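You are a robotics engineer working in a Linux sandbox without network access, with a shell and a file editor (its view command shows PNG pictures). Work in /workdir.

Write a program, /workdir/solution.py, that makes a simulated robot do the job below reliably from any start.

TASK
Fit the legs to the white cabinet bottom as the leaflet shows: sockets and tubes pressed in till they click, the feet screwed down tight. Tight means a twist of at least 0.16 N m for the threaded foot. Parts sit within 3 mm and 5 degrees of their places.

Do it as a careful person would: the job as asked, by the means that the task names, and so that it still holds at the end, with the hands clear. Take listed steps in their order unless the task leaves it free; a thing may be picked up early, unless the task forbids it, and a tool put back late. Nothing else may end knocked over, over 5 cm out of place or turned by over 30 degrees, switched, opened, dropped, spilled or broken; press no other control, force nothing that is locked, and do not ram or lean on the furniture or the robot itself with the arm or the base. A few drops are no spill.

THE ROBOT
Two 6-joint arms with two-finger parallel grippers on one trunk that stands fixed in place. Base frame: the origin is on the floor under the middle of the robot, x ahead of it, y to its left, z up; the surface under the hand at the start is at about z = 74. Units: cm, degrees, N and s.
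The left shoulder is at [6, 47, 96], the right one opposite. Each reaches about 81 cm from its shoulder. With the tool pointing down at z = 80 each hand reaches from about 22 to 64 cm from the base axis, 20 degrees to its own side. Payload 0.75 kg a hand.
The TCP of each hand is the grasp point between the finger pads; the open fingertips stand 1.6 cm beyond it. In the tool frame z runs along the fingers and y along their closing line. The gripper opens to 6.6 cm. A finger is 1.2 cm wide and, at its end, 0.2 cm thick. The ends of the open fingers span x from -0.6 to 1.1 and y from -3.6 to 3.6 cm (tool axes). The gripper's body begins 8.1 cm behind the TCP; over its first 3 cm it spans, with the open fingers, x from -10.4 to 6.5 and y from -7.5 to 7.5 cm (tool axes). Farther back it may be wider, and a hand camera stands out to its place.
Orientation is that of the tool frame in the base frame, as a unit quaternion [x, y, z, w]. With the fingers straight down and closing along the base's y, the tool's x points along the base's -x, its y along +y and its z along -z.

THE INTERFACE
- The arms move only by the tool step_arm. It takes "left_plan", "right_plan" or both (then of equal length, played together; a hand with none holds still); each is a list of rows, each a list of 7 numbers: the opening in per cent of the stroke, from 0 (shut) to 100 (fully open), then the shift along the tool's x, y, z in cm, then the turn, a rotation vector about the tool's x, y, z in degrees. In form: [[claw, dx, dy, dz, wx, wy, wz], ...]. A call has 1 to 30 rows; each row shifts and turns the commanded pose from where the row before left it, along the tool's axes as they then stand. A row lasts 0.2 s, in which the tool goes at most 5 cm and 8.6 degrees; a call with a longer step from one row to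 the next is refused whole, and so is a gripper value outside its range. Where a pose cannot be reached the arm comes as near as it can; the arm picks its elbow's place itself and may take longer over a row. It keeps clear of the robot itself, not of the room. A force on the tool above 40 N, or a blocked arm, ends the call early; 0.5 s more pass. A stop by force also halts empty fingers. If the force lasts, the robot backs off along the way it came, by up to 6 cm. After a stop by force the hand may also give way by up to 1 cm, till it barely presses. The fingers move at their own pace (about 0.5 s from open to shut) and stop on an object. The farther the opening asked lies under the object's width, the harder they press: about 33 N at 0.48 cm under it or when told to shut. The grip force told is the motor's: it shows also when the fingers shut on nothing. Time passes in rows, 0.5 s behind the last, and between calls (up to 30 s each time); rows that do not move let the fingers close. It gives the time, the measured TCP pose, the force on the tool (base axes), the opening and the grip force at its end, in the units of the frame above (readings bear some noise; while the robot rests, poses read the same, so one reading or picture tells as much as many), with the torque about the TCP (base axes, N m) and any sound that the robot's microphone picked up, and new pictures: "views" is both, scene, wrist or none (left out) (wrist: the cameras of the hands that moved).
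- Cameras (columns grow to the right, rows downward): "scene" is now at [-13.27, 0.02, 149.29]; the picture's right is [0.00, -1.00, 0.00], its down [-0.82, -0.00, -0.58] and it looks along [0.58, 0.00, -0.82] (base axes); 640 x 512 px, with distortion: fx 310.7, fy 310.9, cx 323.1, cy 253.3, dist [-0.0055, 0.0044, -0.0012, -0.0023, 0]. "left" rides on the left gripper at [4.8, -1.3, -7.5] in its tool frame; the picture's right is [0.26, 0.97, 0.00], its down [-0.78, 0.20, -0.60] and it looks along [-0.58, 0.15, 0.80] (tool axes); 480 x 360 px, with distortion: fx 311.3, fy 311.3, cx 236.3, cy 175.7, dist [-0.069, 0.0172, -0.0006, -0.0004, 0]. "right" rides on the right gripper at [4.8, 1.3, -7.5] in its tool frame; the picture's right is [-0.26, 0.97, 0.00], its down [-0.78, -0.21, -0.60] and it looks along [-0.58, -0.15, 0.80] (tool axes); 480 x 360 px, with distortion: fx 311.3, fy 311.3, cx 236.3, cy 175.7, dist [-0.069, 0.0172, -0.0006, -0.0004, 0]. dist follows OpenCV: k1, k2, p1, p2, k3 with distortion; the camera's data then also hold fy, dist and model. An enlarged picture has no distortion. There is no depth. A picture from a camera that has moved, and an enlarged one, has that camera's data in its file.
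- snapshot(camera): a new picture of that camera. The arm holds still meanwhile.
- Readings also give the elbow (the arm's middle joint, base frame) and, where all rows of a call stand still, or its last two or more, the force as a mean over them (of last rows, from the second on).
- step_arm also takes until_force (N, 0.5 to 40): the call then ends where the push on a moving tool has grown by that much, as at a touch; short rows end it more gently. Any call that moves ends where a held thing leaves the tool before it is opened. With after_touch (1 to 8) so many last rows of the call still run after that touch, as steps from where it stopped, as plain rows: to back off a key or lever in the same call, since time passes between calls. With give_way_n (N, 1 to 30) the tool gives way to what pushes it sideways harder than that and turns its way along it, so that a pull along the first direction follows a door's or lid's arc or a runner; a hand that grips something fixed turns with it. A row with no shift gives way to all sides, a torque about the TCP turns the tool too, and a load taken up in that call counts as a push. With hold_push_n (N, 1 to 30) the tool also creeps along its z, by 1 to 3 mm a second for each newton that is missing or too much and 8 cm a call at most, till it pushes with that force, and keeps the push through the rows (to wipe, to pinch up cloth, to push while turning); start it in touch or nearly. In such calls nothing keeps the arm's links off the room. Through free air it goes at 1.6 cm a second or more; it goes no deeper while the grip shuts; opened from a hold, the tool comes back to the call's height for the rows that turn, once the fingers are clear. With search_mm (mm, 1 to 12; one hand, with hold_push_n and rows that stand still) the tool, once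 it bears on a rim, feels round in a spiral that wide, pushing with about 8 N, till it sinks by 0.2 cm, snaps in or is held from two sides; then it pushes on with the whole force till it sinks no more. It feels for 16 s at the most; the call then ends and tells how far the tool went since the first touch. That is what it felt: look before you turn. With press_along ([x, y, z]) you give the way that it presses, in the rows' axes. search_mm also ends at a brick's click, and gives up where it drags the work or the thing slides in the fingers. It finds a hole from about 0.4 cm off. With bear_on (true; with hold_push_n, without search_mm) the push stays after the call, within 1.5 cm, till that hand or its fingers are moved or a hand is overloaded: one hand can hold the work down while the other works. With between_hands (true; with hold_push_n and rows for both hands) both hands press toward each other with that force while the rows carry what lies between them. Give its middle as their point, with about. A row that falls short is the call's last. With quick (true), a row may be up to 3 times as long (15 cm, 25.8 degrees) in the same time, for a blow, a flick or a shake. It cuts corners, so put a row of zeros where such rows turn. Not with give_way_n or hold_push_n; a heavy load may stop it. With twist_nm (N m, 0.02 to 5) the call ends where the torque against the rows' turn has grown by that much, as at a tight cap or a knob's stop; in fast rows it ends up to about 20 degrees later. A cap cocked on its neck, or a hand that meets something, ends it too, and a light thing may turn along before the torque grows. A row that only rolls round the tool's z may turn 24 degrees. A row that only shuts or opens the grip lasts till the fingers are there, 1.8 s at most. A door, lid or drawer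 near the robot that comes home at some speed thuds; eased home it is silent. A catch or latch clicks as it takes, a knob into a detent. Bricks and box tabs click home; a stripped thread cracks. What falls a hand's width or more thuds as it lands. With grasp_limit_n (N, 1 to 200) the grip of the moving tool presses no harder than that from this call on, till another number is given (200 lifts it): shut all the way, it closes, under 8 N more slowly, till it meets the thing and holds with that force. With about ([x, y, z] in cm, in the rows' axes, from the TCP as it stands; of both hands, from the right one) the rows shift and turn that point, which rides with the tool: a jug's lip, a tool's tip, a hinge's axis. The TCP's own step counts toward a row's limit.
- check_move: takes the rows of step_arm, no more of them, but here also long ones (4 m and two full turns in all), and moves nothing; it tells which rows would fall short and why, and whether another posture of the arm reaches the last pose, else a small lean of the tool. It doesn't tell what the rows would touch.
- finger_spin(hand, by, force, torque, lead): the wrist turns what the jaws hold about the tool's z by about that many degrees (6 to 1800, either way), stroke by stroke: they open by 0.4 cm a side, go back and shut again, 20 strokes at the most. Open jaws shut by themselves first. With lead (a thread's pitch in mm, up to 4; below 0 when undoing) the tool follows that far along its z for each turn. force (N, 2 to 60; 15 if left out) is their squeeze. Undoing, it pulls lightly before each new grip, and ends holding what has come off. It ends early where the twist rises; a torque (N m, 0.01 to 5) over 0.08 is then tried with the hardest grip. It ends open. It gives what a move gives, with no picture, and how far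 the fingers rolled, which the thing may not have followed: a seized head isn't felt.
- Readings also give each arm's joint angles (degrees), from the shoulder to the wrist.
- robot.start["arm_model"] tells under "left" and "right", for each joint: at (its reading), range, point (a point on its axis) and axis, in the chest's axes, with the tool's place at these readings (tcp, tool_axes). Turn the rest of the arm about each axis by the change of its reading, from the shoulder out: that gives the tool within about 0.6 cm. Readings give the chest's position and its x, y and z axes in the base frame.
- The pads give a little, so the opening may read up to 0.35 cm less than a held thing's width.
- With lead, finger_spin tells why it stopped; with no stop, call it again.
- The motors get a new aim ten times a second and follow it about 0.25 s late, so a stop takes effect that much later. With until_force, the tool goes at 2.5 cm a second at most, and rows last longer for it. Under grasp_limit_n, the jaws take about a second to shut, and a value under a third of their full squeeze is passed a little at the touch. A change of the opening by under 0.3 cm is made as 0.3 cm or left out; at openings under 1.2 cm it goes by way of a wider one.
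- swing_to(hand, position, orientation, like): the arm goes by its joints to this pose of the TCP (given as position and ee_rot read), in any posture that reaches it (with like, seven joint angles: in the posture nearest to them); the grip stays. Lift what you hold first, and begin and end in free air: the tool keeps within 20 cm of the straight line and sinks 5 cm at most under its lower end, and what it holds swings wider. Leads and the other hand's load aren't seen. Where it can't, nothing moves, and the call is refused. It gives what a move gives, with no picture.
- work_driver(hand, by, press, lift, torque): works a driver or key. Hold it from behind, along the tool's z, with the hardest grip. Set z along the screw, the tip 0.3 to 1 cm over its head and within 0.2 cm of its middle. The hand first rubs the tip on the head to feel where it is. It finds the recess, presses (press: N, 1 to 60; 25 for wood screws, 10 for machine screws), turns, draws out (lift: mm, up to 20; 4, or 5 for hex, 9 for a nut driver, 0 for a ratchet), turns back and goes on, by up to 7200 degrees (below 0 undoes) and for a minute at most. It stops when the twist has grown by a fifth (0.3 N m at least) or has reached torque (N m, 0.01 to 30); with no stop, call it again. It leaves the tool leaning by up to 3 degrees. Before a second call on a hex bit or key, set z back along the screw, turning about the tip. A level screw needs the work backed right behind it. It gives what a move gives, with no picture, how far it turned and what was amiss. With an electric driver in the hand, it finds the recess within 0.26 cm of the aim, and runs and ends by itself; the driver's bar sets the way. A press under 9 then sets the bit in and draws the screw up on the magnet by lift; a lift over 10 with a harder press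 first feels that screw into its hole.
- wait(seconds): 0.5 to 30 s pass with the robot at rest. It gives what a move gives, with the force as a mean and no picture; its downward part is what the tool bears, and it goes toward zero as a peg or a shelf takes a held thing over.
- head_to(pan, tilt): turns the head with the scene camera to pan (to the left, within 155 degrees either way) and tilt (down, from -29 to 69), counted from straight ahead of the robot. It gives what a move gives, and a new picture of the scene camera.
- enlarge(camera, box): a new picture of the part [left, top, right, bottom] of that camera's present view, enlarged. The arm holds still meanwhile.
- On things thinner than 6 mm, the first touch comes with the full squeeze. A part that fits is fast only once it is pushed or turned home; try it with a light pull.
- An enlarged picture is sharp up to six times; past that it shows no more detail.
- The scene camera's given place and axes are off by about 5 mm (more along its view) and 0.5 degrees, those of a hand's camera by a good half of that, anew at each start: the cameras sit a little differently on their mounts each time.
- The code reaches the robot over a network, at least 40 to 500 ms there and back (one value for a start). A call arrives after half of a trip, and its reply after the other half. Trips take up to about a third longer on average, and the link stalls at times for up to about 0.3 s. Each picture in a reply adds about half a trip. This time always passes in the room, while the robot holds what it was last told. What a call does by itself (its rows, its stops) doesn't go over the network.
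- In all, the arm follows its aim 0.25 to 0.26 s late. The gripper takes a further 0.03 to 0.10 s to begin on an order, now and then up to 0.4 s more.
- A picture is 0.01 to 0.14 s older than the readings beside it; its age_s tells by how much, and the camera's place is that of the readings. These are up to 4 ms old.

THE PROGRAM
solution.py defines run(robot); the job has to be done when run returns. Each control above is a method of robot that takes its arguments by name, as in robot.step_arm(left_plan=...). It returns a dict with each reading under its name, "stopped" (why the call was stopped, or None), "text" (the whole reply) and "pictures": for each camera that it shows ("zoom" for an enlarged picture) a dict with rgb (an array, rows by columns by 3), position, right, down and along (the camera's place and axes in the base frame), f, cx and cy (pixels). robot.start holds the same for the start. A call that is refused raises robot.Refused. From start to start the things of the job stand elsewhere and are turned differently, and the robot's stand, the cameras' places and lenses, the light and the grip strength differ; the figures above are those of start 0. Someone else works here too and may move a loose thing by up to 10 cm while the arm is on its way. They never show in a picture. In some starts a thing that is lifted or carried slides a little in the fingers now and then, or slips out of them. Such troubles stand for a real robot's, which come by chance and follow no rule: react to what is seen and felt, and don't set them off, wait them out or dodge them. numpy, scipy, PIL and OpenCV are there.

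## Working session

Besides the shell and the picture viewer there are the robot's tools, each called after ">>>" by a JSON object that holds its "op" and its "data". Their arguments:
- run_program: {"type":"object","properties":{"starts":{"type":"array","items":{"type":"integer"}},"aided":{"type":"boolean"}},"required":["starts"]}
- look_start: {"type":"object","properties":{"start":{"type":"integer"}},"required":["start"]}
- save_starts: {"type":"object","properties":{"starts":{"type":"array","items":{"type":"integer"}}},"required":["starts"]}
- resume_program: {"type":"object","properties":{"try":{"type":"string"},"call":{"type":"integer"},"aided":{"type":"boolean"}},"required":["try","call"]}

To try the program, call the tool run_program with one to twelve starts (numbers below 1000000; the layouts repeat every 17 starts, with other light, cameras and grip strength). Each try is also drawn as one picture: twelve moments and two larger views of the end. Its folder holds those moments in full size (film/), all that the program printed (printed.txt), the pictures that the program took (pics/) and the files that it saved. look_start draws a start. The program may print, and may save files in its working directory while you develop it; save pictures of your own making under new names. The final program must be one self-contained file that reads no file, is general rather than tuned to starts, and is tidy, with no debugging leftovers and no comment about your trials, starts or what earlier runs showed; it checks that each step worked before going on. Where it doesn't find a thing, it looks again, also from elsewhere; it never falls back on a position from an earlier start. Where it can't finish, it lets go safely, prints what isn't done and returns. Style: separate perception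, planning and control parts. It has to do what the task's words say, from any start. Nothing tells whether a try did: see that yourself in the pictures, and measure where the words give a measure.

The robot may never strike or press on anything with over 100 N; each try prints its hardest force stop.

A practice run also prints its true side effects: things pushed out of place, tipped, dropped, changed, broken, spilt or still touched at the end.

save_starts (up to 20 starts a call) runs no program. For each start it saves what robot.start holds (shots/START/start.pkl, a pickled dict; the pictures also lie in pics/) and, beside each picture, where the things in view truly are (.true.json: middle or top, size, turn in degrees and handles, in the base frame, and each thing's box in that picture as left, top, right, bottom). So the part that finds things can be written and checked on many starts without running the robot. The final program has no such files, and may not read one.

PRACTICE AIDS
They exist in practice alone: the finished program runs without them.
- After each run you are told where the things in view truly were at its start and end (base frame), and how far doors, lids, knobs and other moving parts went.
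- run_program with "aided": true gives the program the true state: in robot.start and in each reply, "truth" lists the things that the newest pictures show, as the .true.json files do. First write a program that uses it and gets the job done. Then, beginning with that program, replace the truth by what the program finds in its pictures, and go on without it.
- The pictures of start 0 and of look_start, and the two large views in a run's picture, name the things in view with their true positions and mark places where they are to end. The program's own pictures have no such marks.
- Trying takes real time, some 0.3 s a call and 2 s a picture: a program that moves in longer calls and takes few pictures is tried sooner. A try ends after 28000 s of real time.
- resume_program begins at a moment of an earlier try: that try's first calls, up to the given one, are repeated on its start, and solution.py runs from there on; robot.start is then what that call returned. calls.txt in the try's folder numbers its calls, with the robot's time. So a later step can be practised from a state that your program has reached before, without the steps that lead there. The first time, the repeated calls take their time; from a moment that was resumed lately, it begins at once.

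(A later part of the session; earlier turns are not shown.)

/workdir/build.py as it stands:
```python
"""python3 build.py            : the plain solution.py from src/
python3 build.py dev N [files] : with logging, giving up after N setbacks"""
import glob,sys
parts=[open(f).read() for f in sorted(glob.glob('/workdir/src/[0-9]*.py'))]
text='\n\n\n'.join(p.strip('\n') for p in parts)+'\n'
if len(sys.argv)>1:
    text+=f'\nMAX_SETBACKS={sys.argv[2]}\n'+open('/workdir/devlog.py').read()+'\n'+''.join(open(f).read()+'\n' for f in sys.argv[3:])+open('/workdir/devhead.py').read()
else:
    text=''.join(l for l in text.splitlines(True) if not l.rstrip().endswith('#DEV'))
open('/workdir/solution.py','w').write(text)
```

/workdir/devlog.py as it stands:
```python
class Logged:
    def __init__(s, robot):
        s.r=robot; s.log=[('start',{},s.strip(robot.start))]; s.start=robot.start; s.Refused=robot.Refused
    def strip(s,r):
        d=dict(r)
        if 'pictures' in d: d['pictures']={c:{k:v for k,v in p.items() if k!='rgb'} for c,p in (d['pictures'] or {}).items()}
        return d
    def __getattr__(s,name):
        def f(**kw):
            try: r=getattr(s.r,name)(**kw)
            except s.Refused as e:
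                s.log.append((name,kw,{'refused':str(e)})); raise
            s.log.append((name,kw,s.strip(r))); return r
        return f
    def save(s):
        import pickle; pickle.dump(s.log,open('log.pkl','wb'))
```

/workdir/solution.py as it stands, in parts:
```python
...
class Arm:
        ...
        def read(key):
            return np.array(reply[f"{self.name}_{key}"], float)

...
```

```bash
cd /workdir; grep -l Traceback runs/02*/printed.txt; time OMP_NUM_THREADS=1 python3 t2.py 2>&1 | sort -n
```

```text
0 11 OK l0 <[-10.   0.   0.] home [-10.   0.   0.]>  l0 l7Upr0 l3 r25Lpl12Upl0 r0 l0 l2 r8v33Upl1v43[310,0] r2v31[310,0] r4v41[310,0] S <[9. 0. 0.] home [-1.  0.  0.]> r0v33[310,0] 
1 17 OK l0 <[-9.  0.  8.] home [-9.  0.  8.]>  l0 l7Upr0 l8 R1.2l17nUS <[0. 3. 0.] home [-9.  3.  8.]> l0 r21nUpr0 r22Lpl11Ul0 l25Lpr14Upr0 r7v63[310,0] r2v31[310,0] r2v31[305,0] S <[ 8. -3. -8.] home [-1.  0.  0.]> r0v32[310,0] 
2 32 OK l0 <[-10.    4.5   0. ] home [-10.    4.5   0. ]>  l1 l0 l1 l0 r0 l24Lpl12 r28nLl12Upl0 S <[-2. -9.  0.] home [-12.   -4.5   0. ]> S <[ 0.  -1.5  0. ] home [-12.  -6.   0.]> r1v43[165,8] r10v32Upl0v33[310,0] r11v18[310,0] S <[10.  5.  0.] home [-2. -1.  0.]> r1v43[170,8] 
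3 17 OK l0 <[-6.  0.  0.] home [-6.  0.  0.]>  l6 l1 l8Upr0 r0 l0 R1.7l24nUl0 R1.2r28nLpr13Upl0 r3v32[310,0] r10v54Upl0v33[310,0] r11v18[310,0] S <[5. 0. 0.] home [-1.  0.  0.]> r0v33[310,0] 
4 10 OK l0 <[-9.  0.  0.] home [-9.  0.  0.]>  l0 r2 l8 r18nUpl0 R1.0r26nLpr12Upr0 l11 R1.8l19nUpr0 r3v53[305,0] r2v31[310,0] r9v61[310,0] S <[8. 0. 0.] home [-1.  0.  0.]> r2v42[310,0] 
5 16 OK l1 <[-10.   0.   0.] home [-10.   0.   0.]>  l2 l9Upr1 l9Upr0 S <[0. 3. 0.] home [-10.   3.   0.]> r2 l2 l16Upr0 R1.2r20nUpl0 S <[-2.  -1.5  0. ] home [-12.    1.5   0. ]> Sr1v43[115,8] r9v53Upl1v43[150,8] r6v51[305,0] S <[11.  -1.5  0. ] home [-1.  0.  0.]> r0v33[310,0] 
6 15 OK l2 <[-6. -3.  8.] home [-6. -3.  8.]>  l16Upr6 l14Upr1 l18Upr0 r4 l9Ur2 r24nLpr12 R1.2l26nLr12 S <[-2.  0.  0.] home [-8. -3.  8.]> Sr6v51[90,25] r2v31[305,0] r2v31[300,0] S <[ 7.  3. -8.] home [-1.  0.  0.]> r0v33[305,0] 
7 10 OK r1 <[-9.  -1.5  8. ] home [-9.  -1.5  8. ]>  l1 l1 l7Upr0 S <[ 0.  -1.5  0. ] home [-9. -3.  8.]> R1.0!r19nUpr0 S <[0.  7.5 0. ] home [-9.   4.5  8. ]> l9 R1.0r19Upl0 R1.5r23nUpr0 r5v51[305,0] r7v63[310,0] r12v78Upr0v32[310,0] S <[ 8.  -4.5 -8. ] home [-1.  0.  0.]> r1v43[310,0] 
8 14 OK l0 <[-10.   0.   0.] home [-10.   0.   0.]>  l7 l0 l1 l22Lpr12Upr0 r4 r20nUpr0 R1.5l21Upl0 r1v32[310,0] r9v31Upl0v33[300,0] r11v19[305,0] S <[9. 0. 0.] home [-1.  0.  0.]> r0v32[310,0] 
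9 12 OK l0 <[-10.    4.5   0. ] home [-10.    4.5   0. ]>  l0 l7Upr0 l6 l0 r0 r23nLpl11Ul0 R1.5l34Lpr13 r2v53[310,0] r2v43[310,0] r5v51[310,0] S <[ 9.  -4.5  0. ] home [-1.  0.  0.]> r2v43[310,0] 
10 28 OK l0 <[-8.  -1.5 -8. ] home [-8.  -1.5 -8. ]>  l8 l0 l1 r23Lpr14 R1.2l27nLpr13Upl0 l30nLpr12Ur0 r42nLpl12Upl0 S <[-3. -3. -8.] home [-11.   -4.5 -16. ]> r3v40[150,8] r10nv42Upl1v43[310,0] r9v63[310,0] S <[10.   4.5 16. ] home [-1.  0.  0.]> r7v63[310,0] 
11 15 OK l0 <[-10.   0.   0.] home [-10.   0.   0.]>  r3 l1 l2 l4 l0 R2.0r27Lpl14Upl0 R1.5r29nLpr14Upl0 r2v32[310,0] r11v18[300,0] r19v94Upl1v43[310,0] S <[9. 0. 0.] home [-1.  0.  0.]> r3v54[310,0] 
12 12 OK l1 <[-9.  0.  0.] home [-9.  0.  0.]>  l3 l7Upr0 l11Upr0 SSl26nLpr12 l1 R2.0r15Upr0 r18Upr0 S <[-2.  6.  0.] home [-11.   6.   0.]> r7v63[310,0] r2v31[310,0] r17v93Upr1v32[305,0] S <[10. -6.  0.] home [-1.  0.  0.]> r0v32[310,0] 
13 14 OK l0 <[-8.  -1.5  8. ] home [-8.  -1.5  8. ]>  l1 l0 l1 l0 r0 r7Upl0 l16Ul0 S <[-1.   4.5  0. ] home [-9.  3.  8.]> l3v42[310,0] r10v41Upl0v33[305,0] r15v21Upl2v32[310,0] S <[ 8. -3. -8.] home [-1.  0.  0.]> r14v19[310,0] 
14 13 OK l0 <[0. 0. 0.] home [0. 0. 0.]>  l3 l8Upr0 l8 S <[-9.  0.  0.] home [-9.  0.  0.]> Sl16nUl0 S <[0. 3. 0.] home [-9.  3.  0.]> r0 r20nUpr0 R1.5l27nLpl12Ul1 r6v64[305,0] r1v43[310,0] r11v19[310,0] S <[ 8. -3.  0.] home [-1.  0.  0.]> r0v33[310,0] 
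15 18 OK l1 <[-10.   0.   0.] home [-10.   0.   0.]>  l5 l8Upr0 r26Upr0 S <[1.  4.5 8. ] home [-9.   4.5  8. ]> R2.0l31Lpr12 r0 r24Lpr12Upr0 R1.0l30Lpr12Upr0 S <[-3.   1.5 -8. ] home [-12.   6.  -0.]> r6v64[310,0] r2v32[310,0] r3v54[305,0] S <[11. -6.  0.] home [-1.  0.  0.]> r0v33[310,0] 
16 12 OK l0 <[-13.   0.   0.] home [-13.   0.   0.]>  l4 l5 l9Upl0 S <[0.  1.5 0. ] home [-13.    1.5   0. ]> r1 l0 R1.7l17Ul0 R1.2r33nLr15Upl0 S <[-2. -6.  0.] home [-15.   -4.5   0. ]> r7v63[310,0] r2v30[300,0] r3v40[310,0] S <[14.   4.5  0. ] home [-1.  0.  0.]> r0v32[310,0] 
real	2m13.018s
user	4m9.024s
sys	0m11.879s
```

```bash
cd /workdir; python3 build.py dev 14; python3 -c "import ast;ast.parse(open('solution.py').read())"
```

```text
(no output)
```

>>> {"op": "run_program", "data": {"starts": [74,56,61,66], "aided": true}}

```text
start 74: the program ran to its end; ended at 1898 s after 964 calls; force stops 0; side effects: none; picture: runs/030_start74/film.png
truly, at the start (base frame, cm): drilled cabinet bottom middle [54.4, -9.8, 74.9], turned -4.0 degrees; leg socket middle [58.6, 41.9, 76.3], turned 1.0 degrees; leg socket middle [60.6, 12.3, 75.8], turned 4.0 degrees; leg socket middle [44.4, 38.8, 75.8], turned 1.0 degrees; leg socket middle [67.7, 11.4, 75.8], turned 137.0 degrees; leg tube middle [46.2, 13.3, 75.9], turned -70.0 degrees; leg tube middle [59.8, -48.9, 75.8], turned -9.0 degrees; leg tube middle [64.5, 21.5, 78.9], turned -90.0 degrees; leg tube middle [64.5, -40.5, 78.9], turned -90.0 degrees; threaded foot middle [55.5, -30.9, 76.6], turned -90.0 degrees; threaded foot middle [55.5, -41.1, 76.6], turned -90.0 degrees; threaded foot middle [43.0, -48.6, 75.5], turned 65.0 degrees; threaded foot middle [47.0, -41.1, 76.6], turned -90.0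 degrees; foot board middle [56.0, -36.0, 75.3], turned -90.0 degrees
truly, at the end (base frame, cm): drilled cabinet bottom middle [53.0, -9.7, 74.9], turned -3.0 degrees; leg socket middle [61.6, -17.9, 76.6], turned -3.0 degrees; leg socket middle [62.4, -2.3, 76.6], turned -3.0 degrees; leg socket middle [44.4, -1.4, 76.6], turned 177.0 degrees; leg socket middle [43.6, -17.0, 76.6], turned 177.0 degrees; leg tube middle [43.6, -17.0, 80.3], turned 106.0 degrees; leg tube middle [44.4, -1.4, 80.3], turned -82.0 degrees; leg tube middle [61.6, -17.9, 80.3], turned -83.0 degrees; leg tube middle [62.4, -2.3, 80.3], turned -82.0 degrees; threaded foot middle [44.4, -1.4, 84.3], turned -48.0 degrees; threaded foot middle [62.4, -2.3, 84.3], turned 53.0 degrees; threaded foot middle [43.6, -17.0, 84.3], turned 114.0 degrees; threaded foot middle [61.6, -17.9, 84.3], turned -69.0 degrees; foot board middle [56.0, -36.1, 75.3], turned -90.0 degrees
socket 1 is fast
socket 2 is fast
socket 3 is fast
socket 4 is fast
tube 1 is fast
tube 2 is fast
tube 3 is fast
tube 4 is fast
foot 1 is fast
foot 2 is fast
foot 3 is fast
foot 4 is fast
all four legs are fitted
real 5864 sim 1897.5

start 56: the program ran to its end; ended at 1732 s after 902 calls; force stops 0; side effects: none; picture: runs/030_start56/film.png
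truly, at the start (base frame, cm): drilled cabinet bottom middle [56.0, 0.0, 74.9], turned -90.0 degrees; leg socket middle [56.1, 45.7, 75.8], turned -49.0 degrees; leg socket middle [60.4, 17.9, 75.8], turned -2.0 degrees; leg socket middle [45.7, 45.6, 75.8], turned 124.0 degrees; leg socket middle [41.1, 19.3, 75.8], turned 122.0 degrees; leg tube middle [64.1, 44.7, 75.8], turned 166.0 degrees; leg tube middle [54.3, -17.9, 75.8], turned -179.0 degrees; leg tube middle [64.5, 26.5, 78.9], turned -90.0 degrees; leg tube middle [63.7, -34.6, 78.9], turned -90.0 degrees; threaded foot middle [61.2, -43.0, 75.8], turned 2.0 degrees; threaded foot middle [45.1, -42.9, 75.5], turned -18.0 degrees; threaded foot middle [46.2, -25.0, 76.6], turned -90.0 degrees; threaded foot middle [53.2, -44.4, 75.5], turned 85.0 degrees; foot board middle [55.2, -30.1, 75.3], turned -90.0 degrees
truly, at the end (base frame, cm): drilled cabinet bottom middle [53.8, 0.5, 74.9], turned -87.0 degrees; leg socket middle [62.1, -8.1, 76.6], turned -87.0 degrees; leg socket middle [46.5, -8.9, 76.6], turned -87.0 degrees; leg socket middle [45.6, 9.1, 76.6], turned 93.0 degrees; leg socket middle [61.1, 9.9, 76.6], turned -87.0 degrees; leg tube middle [45.6, 9.1, 80.3], turned -137.0 degrees; leg tube middle [62.1, -8.1, 80.3], turned -75.0 degrees; leg tube middle [61.1, 9.9, 80.3], turned -107.0 degrees; leg tube middle [46.5, -8.9, 80.3], turned -53.0 degrees; threaded foot middle [62.1, -8.1, 84.3], turned 58.0 degrees; threaded foot middle [61.1, 9.9, 84.3], turned 57.0 degrees; threaded foot middle [45.6, 9.1, 84.3], turned 55.0 degrees; threaded foot middle [46.5, -8.9, 84.3], turned 166.0 degrees
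socket 1 is fast
socket 2 is fast
socket 3 is fast
socket 4 is fast
tube 1 is fast
tube 2 is fast
tube 3 is fast
tube 4 is fast
foot 1 is fast
foot 2 is fast
foot 3 is fast
foot 4 is fast
all four legs are fitted
real 5346 sim 1731.1

start 61: the program ran to its end; ended at 1967 s after 977 calls; force stops 0; side effects: none; picture: runs/030_start61/film.png
truly, at the start (base frame, cm): drilled cabinet bottom middle [51.3, 5.6, 74.9], turned 15.0 degrees; leg socket middle [59.2, 49.4, 75.8], turned -173.0 degrees; leg socket middle [49.7, 31.1, 77.4], turned -88.0 degrees; leg socket middle [37.8, 44.2, 77.4], turned 53.0 degrees; leg socket middle [41.2, 30.8, 77.4], turned -88.0 degrees; leg tube middle [50.8, 48.6, 75.8], turned -82.0 degrees; leg tube middle [61.8, -15.0, 75.9], turned 82.0 degrees; leg tube middle [61.9, 24.5, 75.8], turned -76.0 degrees; leg tube middle [44.3, -13.0, 75.8], turned 10.0 degrees; threaded foot middle [44.1, -39.9, 75.5], turned -179.0 degrees; threaded foot middle [50.4, -40.1, 75.8], turned 102.0 degrees; threaded foot middle [36.7, -38.3, 75.8], turned 180.0 degrees; threaded foot middle [42.9, -32.1, 76.6], turned -93.0 degrees; foot board middle [52.1, -27.5, 75.3], turned -93.0 degrees; socket board middle [50.0, 36.3, 75.3], turned -88.0 degrees
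truly, at the end (base frame, cm): drilled cabinet bottom middle [49.4, 4.8, 74.9], turned 12.0 degrees; leg socket middle [56.5, 14.4, 76.6], turned -168.0 degrees; leg socket middle [42.3, -4.7, 76.6], turned -168.0 degrees; leg socket middle [59.8, -0.9, 76.6], turned -167.0 degrees; leg socket middle [38.9, 10.5, 76.6], turned -168.0 degrees; leg tube middle [59.8, -0.9, 80.3], turned 128.0 degrees; leg tube middle [38.9, 10.5, 80.3], turned 23.0 degrees; leg tube middle [56.5, 14.4, 80.3], turned -99.0 degrees; leg tube middle [42.3, -4.7, 80.3], turned -38.0 degrees; threaded foot middle [56.5, 14.4, 84.3], turned -121.0 degrees; threaded foot middle [38.9, 10.5, 84.3], turned 122.0 degrees; threaded foot middle [42.3, -4.7, 84.3], turned -7.0 degrees; threaded foot middle [59.8, -0.9, 84.3], turned -179.0 degrees; socket board middle [50.0, 36.2, 75.3], turned -87.0 degrees
socket 1 is fast
socket 2 is fast
socket 3 is fast
socket 4 is fast
tube 1 is fast
tube 2 is fast
tube 3 is fast
tube 4 is fast
foot 1 is fast
foot 2 is fast
foot 3 is fast
foot 4 is fast
all four legs are fitted
real 6079 sim 1966.7

start 66: the program ran to its end; ended at 2182 s after 983 calls; force stops 0; side effects: none; picture: runs/030_start66/film.png
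truly, at the start (base frame, cm): drilled cabinet bottom middle [51.0, -10.0, 74.9], turned -90.0 degrees; leg socket middle [49.0, 35.0, 75.8], turned -157.0 degrees; leg socket middle [50.5, 15.9, 77.4], turned -90.0 degrees; leg socket middle [36.7, 33.8, 75.8], turned 29.0 degrees; leg socket middle [43.9, 6.0, 76.3], turned 1.0 degrees; leg tube middle [60.9, 33.9, 75.8], turned -6.0 degrees; leg tube middle [64.0, -28.7, 75.8], turned 81.0 degrees; leg tube middle [57.5, 8.0, 75.8], turned -68.0 degrees; leg tube middle [59.5, -45.5, 78.9], turned -90.0 degrees; threaded foot middle [56.6, -54.2, 75.5], turned 2.0 degrees; threaded foot middle [50.5, -46.1, 76.6], turned -90.0 degrees; threaded foot middle [51.4, -29.0, 75.8], turned -143.0 degrees; threaded foot middle [35.7, -48.4, 75.8], turned -106.0 degrees; foot board middle [51.0, -41.0, 75.3], turned -90.0 degrees; socket board middle [51.0, 21.0, 75.3], turned -90.0 degrees
truly, at the end (base frame, cm): drilled cabinet bottom middle [49.1, -9.2, 74.9], turned -87.0 degrees; leg socket middle [56.5, 0.2, 76.6], turned 93.0 degrees; leg socket middle [40.9, -0.6, 76.6], turned -87.0 degrees; leg socket middle [57.4, -17.7, 76.6], turned -87.0 degrees; leg socket middle [41.8, -18.5, 76.6], turned 93.0 degrees; leg tube middle [41.8, -18.5, 80.3], turned 107.0 degrees; leg tube middle [40.9, -0.6, 80.3], turned -59.0 degrees; leg tube middle [56.5, 0.2, 80.3], turned -168.0 degrees; leg tube middle [57.4, -17.7, 80.3], turned -67.0 degrees; threaded foot middle [41.8, -18.5, 84.3], turned 58.0 degrees; threaded foot middle [57.4, -17.7, 84.3], turned -92.0 degrees; threaded foot middle [56.5, 0.2, 84.3], turned 147.0 degrees; threaded foot middle [40.9, -0.6, 84.3], turned -128.0 degrees; foot board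 middle [51.0, -41.1, 75.3], turned -90.0 degrees
socket 1 is fast
socket 2 is fast
socket 3 is fast
socket 4 is fast
tube 1 is fast
tube 2 is fast
tube 3 is fast
the tube slipped out of the right hand
tube 4 is fast
foot 1 is fast
foot 2 is fast
foot 3 is fast
foot 4 is fast
all four legs are fitted
real 7050 sim 2180.7
```

```bash
cd /workdir; for s in 74 56 61 66; do echo == $s; grep -E "tighten|goal|!|##.*(slip|not)" runs/030_start$s/dev.txt | grep -v "snap\|click" | cut -c1-150; done
```

```text
== 74
  88    204    goal [-6.  -1.5  0.   0.   0.   0. ]
  94    211    goal [-1.51 -1.31 -0.07  0.17 -0.08 -4.73]
 529   1020    goal [-3.97 -1.46  0.    0.03  0.14 -0.  ]
 535   1026    goal [-0.39  0.26 -0.06  0.01  0.28  1.44]
 652   1254    ! None stopped in row 6 (right hand): the torque grew by the amount asked; the commanded pose is now the measured one
 659   1265    tighten gone 0.21 torque [0.18 0.68 0.43] F [12.3 13.  15.6] moved [-0.04 -0.07  0.01]
 738   1440    tighten gone 0.57 torque [-0.36  0.09  0.28] F [11.1  8.1 15.6] moved [ 0.   -0.03  0.02]
 739   1442    tighten gone 1.26 torque [-0.68  0.15  0.3 ] F [12.1  8.4 16. ] moved [-0.   -0.   -0.01]
 740   1443    tighten gone 1.73 torque [-0.74  0.26  0.31] F [12.2  9.5 15.4] moved [-0.01 -0.   -0.01]
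 741   1444    tighten gone 1.63 torque [-0.79  0.22  0.33] F [13.3  9.6 16.5] moved [ 0.01  0.01 -0.01]
 742   1445    tighten gone 1.51 torque [-0.76  0.26  0.31] F [11.5  8.4 16.3] moved [-0.01  0.01 -0.03]
 743   1446    tighten gone 1.58 torque [-0.75  0.28  0.32] F [11.4  7.8 17. ] moved [-0.01  0.   -0.01]
 744   1448    tighten gone 1.48 torque [-0.76  0.32  0.3 ] F [11.2  8.6 15. ] moved [ 0.01  0.   -0.01]
 745   1449    tighten gone 1.44 torque [-0.76  0.35  0.42] F [11.5  8.2 16.1] moved [ 0.   -0.   -0.01]
 746   1450    tighten gone 0.16 torque [-0.69  0.36  0.62] F [12.2  8.3 15.4] moved [-0.  0. -0.]
 825   1636    tighten gone 1.17 torque [-0.61 -0.21  0.15] F [ 6.3  9.8 17. ] moved [ 0.02 -0.04  0.01]
 826   1637    tighten gone 1.48 torque [-0.78 -0.28  0.14] F [ 6.3 12.1 15.8] moved [-0.01 -0.01  0.01]
 834   1648    ! None stopped in row 3 (right hand): the torque grew by the amount asked; the commanded pose is now the measured one
 841   1657    tighten gone 0.67 torque [-0.28 -0.21  0.3 ] F [ 3.7  6.2 13.4] moved [ 0.03 -0.04  0.  ]
 842   1658    tighten gone 0.99 torque [-0.48 -0.33  0.33] F [ 3.8  7.1 15.1] moved [-0.01 -0.    0.  ]
 843   1659    tighten gone 2.00 torque [-0.48 -0.35  0.34] F [ 0.8  3.6 12.1] moved [-0.   -0.01 -0.  ]
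 844   1660    tighten gone 1.65 torque [-0.6  -0.47  0.36] F [-1.2  2.8 10.1] moved [ 0.    0.01 -0.02]
 861   1695    goal [ 8.75  3.61 -0.    0.06  0.14 -1.32]
 870   1705    goal [ 0.44 -0.3  -0.02  0.02  0.05 -0.75]
 948   1877    tighten gone 1.16 torque [-0.61  0.09  0.13] F [ 4.2  6.5 13.6] moved [ 0.01 -0.04 -0.01]
 949   1878    tighten gone 1.65 torque [-0.86  0.25  0.19] F [ 5.7  6.6 14.9] moved [ 0.01 -0.   -0.01]
 950   1879    tighten gone 2.44 torque [-0.57 -0.08  0.24] F [1.2 3.1 9.3] moved [-0.01 -0.01  0.  ]
 951   1880    tighten gone 2.22 torque [-0.66  0.08  0.28] F [ 2.5  3.9 10.6] moved [ 0.02 -0.01 -0.01]
 952   1882    tighten gone 2.23 torque [-0.9   0.36  0.3 ] F [ 8.4  9.6 15.4] moved [ 0.    0.01 -0.04]
 953   1883    tighten gone 2.06 torque [-0.82  0.38  0.31] F [ 8.5  7.9 17.4] moved [ 0.02 -0.01 -0.02]
 954   1884    tighten gone 1.90 torque [-0.85  0.46  0.35] F [ 9.2  9.8 16.3] moved [-0.02 -0.02 -0.02]
 955   1885    tighten gone 1.90 torque [-0.68  0.24  0.34] F [ 4.5  5.7 15.2] moved [0.03 0.01 0.01]
== 56
  78    180    goal [-10.   0.   0.   0.   0.   0.]
  87    192    goal [-0.95 -0.84 -0.06  0.08 -0.03 -2.93]
 240    454    goal [ 0.    1.54 -0.04 -0.03  0.04  0.1 ]
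 243    456    goal [-0.34  0.61  0.01 -0.04 -0.21  0.95]
 436    781    goal [-2.01 -1.49  0.01 -0.02  0.01  0.05]
 439    785    goal [-0.28  0.14 -0.07 -0.02  0.09  1.04]
 566   1049    tighten gone 1.30 torque [-0.05 -0.45  0.02] F [-4.9  8.9 10. ] moved [-0.02  0.01 -0.03]
 567   1050    tighten gone 1.33 torque [-0.24 -0.28  0.09] F [ 3.4  0.9 11.3] moved [ 0.01 -0.03 -0.01]
 575   1063    ! None stopped in row 5 (left hand): the torque grew by the amount asked; the commanded pose is now the measured one
 582   1073    tighten gone 1.07 torque [0.74 0.15 0.25] F [ 19.  -12.6  15.6] moved [-0.01  0.01 -0.  ]
 583   1074    tighten gone 0.88 torque [ 0.01 -0.42  0.19] F [-5.4  9.7  7.9] moved [-0.03 -0.01  0.  ]
 584   1075    tighten gone 1.64 torque [ 0.02 -0.21  0.19] F [ 4.3  1.2 10.9] moved [ 0.   -0.02 -0.  ]
 585   1077    tighten gone 1.22 torque [ 0.3  -0.08  0.28] F [16.7 -9.6 15.6] moved [ 0.01 -0.   -0.01]
 586   1078    tighten gone 1.51 torque [0.24 0.22 0.3 ] F [17.9 -8.7 15. ] moved [-0.01 -0.01  0.01]
 587   1079    tighten gone 1.61 torque [0.34 0.2  0.3 ] F [15.9 -9.  16.3] moved [-0.    0.02 -0.01]
 588   1080    tighten gone 1.07 torque [-0.25 -0.46  0.31] F [-5.7 10.7  8. ] moved [-0.   -0.02  0.  ]
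 589   1081    tighten gone 1.18 torque [-0.45 -0.51  0.29] F [-6.1  9.7  6.9] moved [ 0.   -0.01  0.  ]
 590   1083    tighten gone 1.10 torque [-0.51 -0.51  0.29] F [-7.2 10.7  8.2] moved [ 0.02 -0.01 -0.  ]
 591   1084    tighten gone 1.11 torque [-0.36 -0.06  0.31] F [ 4.3  0.5 10.6] moved [-0.  0. -0.]
 592   1085    tighten gone 1.08 torque [-0.49 -0.15  0.36] F [ 0.9  3.7 10.3] moved [0.02 0.   0.01]
 593   1086    tighten gone 0.89 torque [-0.44  0.05  0.39] F [14.6 -7.9 15.5] moved [ 0.01  0.01 -0.01]
 698   1310    tighten gone 1.09 torque [-0.05  0.82  0.19] F [16.7 14.9 14.7] moved [-0.02 -0.05 -0.01]
 699   1311    tighten gone 1.26 torque [ 0.28 -0.16  0.15] F [-7.6 -2.4  8.9] moved [-0.02 -0.08 -0.01]
 700   1312    tighten gone 1.61 torque [-0.05  0.1   0.28] F [ 7.  10.4 12.3] moved [ 0.02 -0.01  0.  ]
 701   1314    tighten gone 1.44 torque [ 0.02 -0.18  0.27] F [ 3.8  7.2 10.9] moved [ 0.01 -0.    0.  ]
 702   1315    tighten gone 1.10 torque [ 0.03 -0.41  0.28] F [ 3.   7.6 11.4] moved [ 0.02  0.   -0.01]
 703   1316    tighten gone 1.11 torque [-0.02 -0.54  0.31] F [ 6.6  9.9 13.7] moved [ 0.01  0.01 -0.  ]
 704   1317    tighten gone 0.89 torque [-0.02 -0.48  0.33] F [ 5.5  9.3 12.9] moved [-0.   -0.   -0.01]
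 705   1318    tighten gone 0.71 torque [ 0.03 -0.54  0.3 ] F [ 5.2 10.  12.8] moved [ 0.   -0.01  0.  ]
 706   1320    tighten gone 0.76 torque [ 0.06 -0.45  0.34] F [ 5.6  8.3 12.8] moved [0.   0.01 0.  ]
 776   1484    ! None stopped in row 6 (left hand): the torque grew by the amount asked; the commanded pose is now the measured one
 783   1497    tighten gone 0.79 torque [-0.33  0.11  0.31] F [ 3.6 -2.8 13.8] moved [-0.03  0.02  0.  ]
 784   1498    tighten gone 1.07 torque [-0.11  0.78  0.35] F [ 8.  -7.4 13.8] moved [-0.04  0.03 -0.02]
 785   1499    tighten gone 1.89 torque [-0.04  0.85  0.37] F [ 5.5 -5.3 13.4] moved [-0.02 -0.01 -0.  ]
 801   1525    goal [10.94  0.25 -0.02 -0.05  0.02  0.96]
 810   1536    goal [ 1.06 -0.91 -0.   -0.01 -0.12 -2.42]
 889   1713    tighten gone 0.53 torque [-0.03 -0.22  0.33] F [ 0.4  0.7 13.5] moved [ 0.02 -0.01 -0.01]
 890   1714    tighten gone 1.21 torque [-0.46 -0.15  0.31] F [ 6.9  7.8 14.8] moved [-0.   -0.01  0.  ]
 891   1715    tighten gone 1.75 torque [-0.3  -0.46  0.34] F [-3.   1.1 12.1] moved [-0.02 -0.02 -0.01]
 892   1716    tighten gone 1.45 torque [-0.43 -0.37  0.34] F [-0.7  1.6 11.4] moved [-0.01  0.    0.  ]
== 61
  88    208    goal [-8.  -1.5  0.   0.   0.  -8. ]
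  97    219    goal [-1.36  4.57 -0.01  0.18 -0.08 -6.47]
 529   1033    goal [-2.   -9.03  0.02  0.03 -0.09 -7.88]
 538   1044    goal [-0.18 -1.7   0.02  0.2  -0.06 -6.64]
 555   1089    goal [-0.04 -2.97  0.03 -0.05 -0.2   0.02]
 558   1093    goal [ 0.74 -0.76 -0.01 -0.23 -0.27 -3.35]
 651   1298    tighten gone 0.63 torque [ 0.33 -0.06  0.2 ] F [-10.1  -3.4  10.1] moved [-0.   -0.03 -0.02]
 652   1300    tighten gone 1.16 torque [ 0.29 -0.01  0.24] F [-11.6  -5.2   9.8] moved [ 0.   -0.03 -0.  ]
 653   1301    tighten gone 1.48 torque [-0.02  0.33  0.36] F [11.4 13.6 16.8] moved [ 0.02  0.01 -0.  ]
 654   1302    tighten gone 1.42 torque [-0.26  0.35  0.4 ] F [10.7 13.8 17. ] moved [ 0.    0.01 -0.01]
 775   1542    tighten gone 0.24 torque [-0.1   0.54  0.37] F [11.5 -9.9 15.1] moved [-0.02  0.02 -0.01]
 848   1710    ! None stopped in row 6 (right hand): the torque grew by the amount asked; the commanded pose is now the measured one
 855   1722    tighten gone 0.61 torque [-0.3  -0.2   0.41] F [ 2.6  6.7 14.5] moved [0.02 0.01 0.01]
 872   1756    goal [11.11  5.76  0.    0.05 -0.05  9.09]
 884   1769    goal [ 0.87  0.93 -0.03  0.21 -0.03  2.35]
 958   1938    ! None stopped in row 4 (left hand): the torque grew by the amount asked; the commanded pose is now the measured one
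 966   1954    tighten gone 0.78 torque [-0.31  0.17  0.33] F [ 1.7 -0.5 12.7] moved [-0.06 -0.01 -0.  ]
 967   1955    tighten gone 1.01 torque [-0.14  0.85  0.34] F [ 7.  -5.8 14.6] moved [-0.01  0.   -0.  ]
 968   1956    tighten gone 1.78 torque [-0.2   0.91  0.38] F [ 3.9 -1.7 12.5] moved [-0.01 -0.   -0.02]
== 66
  80    204    goal [-10.   0.   0.   0.   0.   0.]
  89    217    goal [-1.26 -0.8  -0.03  0.04 -0.1  -3.13]
 246    534    goal [ 1.01  3.01 -0.01  0.04 -0.03  7.98]
 252    542    goal [-0.16  0.57 -0.02  0.16 -0.08 -0.15]
 487   1067    ! None stopped in row 4 (right hand): the held thing left the tool; the commanded pose is now the measured one
 488   1068 ## the tube slipped out of the right hand
 554   1214    goal [-2.96  1.53 -0.    0.15  0.02 -8.08]
 560   1222    goal [-0.69  0.56 -0.03  0.13  0.08  1.51]
 577   1261    goal [-0.99  1.53 -0.    0.07  0.03 -0.09]
 580   1264    goal [-0.56  0.63 -0.    0.22  0.02  0.04]
 684   1508    tighten gone 1.18 torque [ 0.21 -0.3   0.12] F [-3.6  7.8  8.8] moved [-0.04  0.02 -0.01]
 685   1509    tighten gone 1.43 torque [0.6  0.38 0.22] F [ 19.2 -16.   16.5] moved [-0.01  0.01 -0.01]
 686   1511    tighten gone 1.74 torque [0.37 0.19 0.22] F [ 17.6 -13.2  17.1] moved [ 0.   -0.02  0.01]
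 687   1512    tighten gone 1.35 torque [0.2  0.   0.28] F [ 9.2 -3.7 13.4] moved [ 0.01 -0.01 -0.  ]
 688   1514    tighten gone 1.13 torque [0.18 0.11 0.26] F [ 16.2 -12.5  15.6] moved [-0.01 -0.01 -0.01]
 689   1515    tighten gone 1.42 torque [0.09 0.05 0.28] F [ 16.8 -11.9  15.5] moved [ 0.01 -0.02  0.  ]
 690   1516    tighten gone 1.09 torque [0.   0.01 0.32] F [ 15.6 -12.9  16.8] moved [-0.   -0.01 -0.01]
 691   1518    tighten gone 1.25 torque [-0.02 -0.02  0.33] F [ 17.3 -12.1  16.7] moved [ 0.   -0.01  0.  ]
 692   1519    tighten gone 1.12 torque [-0.13 -0.14  0.36] F [ 8.9 -3.7 13.6] moved [-0.   -0.01  0.  ]
 693   1520    tighten gone 1.02 torque [-0.13 -0.17  0.35] F [ 7.3 -3.4 13.9] moved [-0.  0.  0.]
 765   1701    ! None stopped in row 6 (right hand): the torque grew by the amount asked; the commanded pose is now the measured one
 772   1716    tighten gone 0.24 torque [-0.24  0.    0.44] F [ 6.6  6.2 12.5] moved [-0.01 -0.04  0.01]
 851   1912    tighten gone 1.19 torque [0.27 0.64 0.16] F [  8.9 -12.9  16.4] moved [-0.02  0.01 -0.  ]
 852   1913    tighten gone 1.44 torque [-0.17  0.61  0.23] F [ 4.3 -4.7 11.1] moved [-0.01  0.01 -0.01]
 853   1915    tighten gone 2.47 torque [0.26 0.63 0.23] F [ 7.8 -9.2 12.8] moved [-0.02  0.   -0.01]
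 854   1916    tighten gone 1.99 torque [-0.07  0.61  0.29] F [ 3.9 -4.1 11.1] moved [-0.01 -0.02 -0.03]
 855   1917    tighten gone 1.87 torque [0.31 0.69 0.29] F [  8.5 -13.4  14.7] moved [ 0.03  0.   -0.03]
 856   1919    tighten gone 1.80 torque [0.39 0.71 0.29] F [ 7.5 -6.4 15. ] moved [-0.01 -0.   -0.01]
 857   1920    tighten gone 1.80 torque [-0.12  0.55  0.32] F [ 3.5 -1.4 10.3] moved [ 0.02 -0.   -0.01]
 858   1922    tighten gone 1.87 torque [0.37 0.73 0.32] F [  7.5 -10.6  15.7] moved [ 0.01  0.   -0.03]
 859   1923    tighten gone 1.95 torque [0.29 0.54 0.33] F [ 6.6 -7.2 15.1] moved [ 0.    0.01 -0.01]
 860   1924    tighten gone 1.68 torque [0.26 0.62 0.33] F [ 6.4 -7.8 15.8] moved [-0.02 -0.02 -0.03]
 861   1926    tighten gone 0.75 torque [0.37 0.65 0.68] F [  8.1 -10.5  16.3] moved [ 0.01  0.02 -0.02]
 877   1960    goal [10.87 -5.28 -0.    0.09  0.   -2.22]
 889   1976    goal [ 1.01 -0.85 -0.01  0.12 -0.12 -2.68]
 969   2160    tighten gone 1.12 torque [-0.54 -0.32  0.22] F [ 5.2  5.  15.3] moved [ 0.   -0.05  0.02]
 970   2161    tighten gone 1.51 torque [-0.68 -0.42  0.28] F [ 2.9  5.1 10.7] moved [-0.01 -0.01 -0.01]
 971   2163    tighten gone 2.49 torque [-0.6  -0.4   0.27] F [1.  2.9 9.8] moved [-0.01  0.01 -0.02]
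 972   2164    tighten gone 2.30 torque [-0.74 -0.29  0.3 ] F [ 0.9  2.2 10.4] moved [ 0.02 -0.01 -0.01]
 973   2165    tighten gone 2.14 torque [-0.75 -0.28  0.34] F [ 2.1  3.6 11.8] moved [-0.01 -0.   -0.02]
 974   2167    tighten gone 2.12 torque [-0.71 -0.39  0.35] F [ 1.2  2.  11.3] moved [-0.01  0.01 -0.02]
```

View /workdir/runs/030_start66/film.png

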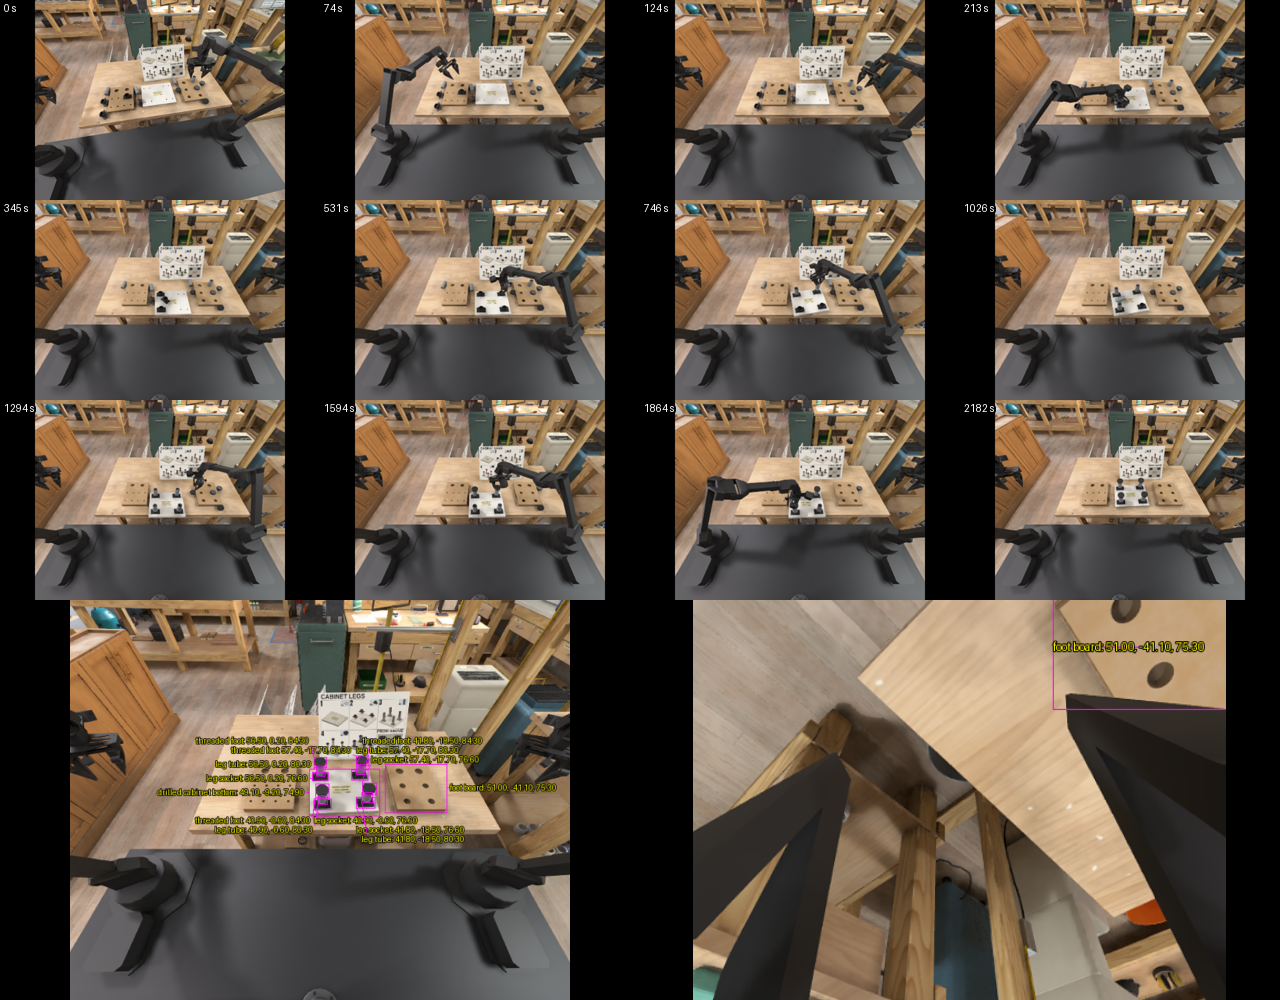

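```bash
cd /workdir; grep -h "tighten gone" runs/0*/dev.txt | sed -E 's/.*torque \[ *([-0-9.]+) +([-0-9.]+) +([-0-9.]+) *\].*/\3/' | sort -n | tail -15 | tr '\n' ' '; echo; grep -il crack runs/*/dev.txt runs/*/printed.txt; grep -h "   ! " runs/0[23]*/dev.txt | sed -E 's/^ *[0-9]+ +[0-9]+ +//; s/row [0-9]+/row N/; s/(left|right)/H/' | cut -c1-110 | sort | uniq -c | sort -rn | head -20
```

```text
0.74 0.74 0.76 0.76 0.77 0.79 0.79 0.81 0.81 0.85 0.86 0.87 0.88 0.89 0.95 
    297 ! snap None
     56 ! None stopped in row N (H hand): the torque grew by the amount asked; the commanded pose is now the measured 
     13 ! None stopped in row N (H hand): the force on the tool passed its limit at 40 N (the readings are from after 
      7 ! None stopped in row N (H hand): the held thing left the tool; the commanded pose is now the measured one
      6 ! snap stopped in row N (H hand): the force on the tool passed its limit at 40 N (the readings are from after 
      1 ! thud, thud None
      1 ! pop, pop, thud, thud stopped in row N (H hand): the force on the tool passed its limit at 55 N (the readings
      1 ! None stopped in row N (H hand): the force on the tool passed its limit at 49 N (the readings are from after 
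      1 ! None stopped in row N (H hand): the force on the tool passed its limit at 48 N (the readings are from after 
      1 ! None stopped in row N (H hand): the force on the tool passed its limit at 46 N (the readings are from after 
      1 ! None stopped in row N (H hand): the force on the tool passed its limit at 42 N (the readings are from after 
      1 ! None stopped in row N (H hand): the force on the tool passed its limit at 41 N (the readings are from after 
```

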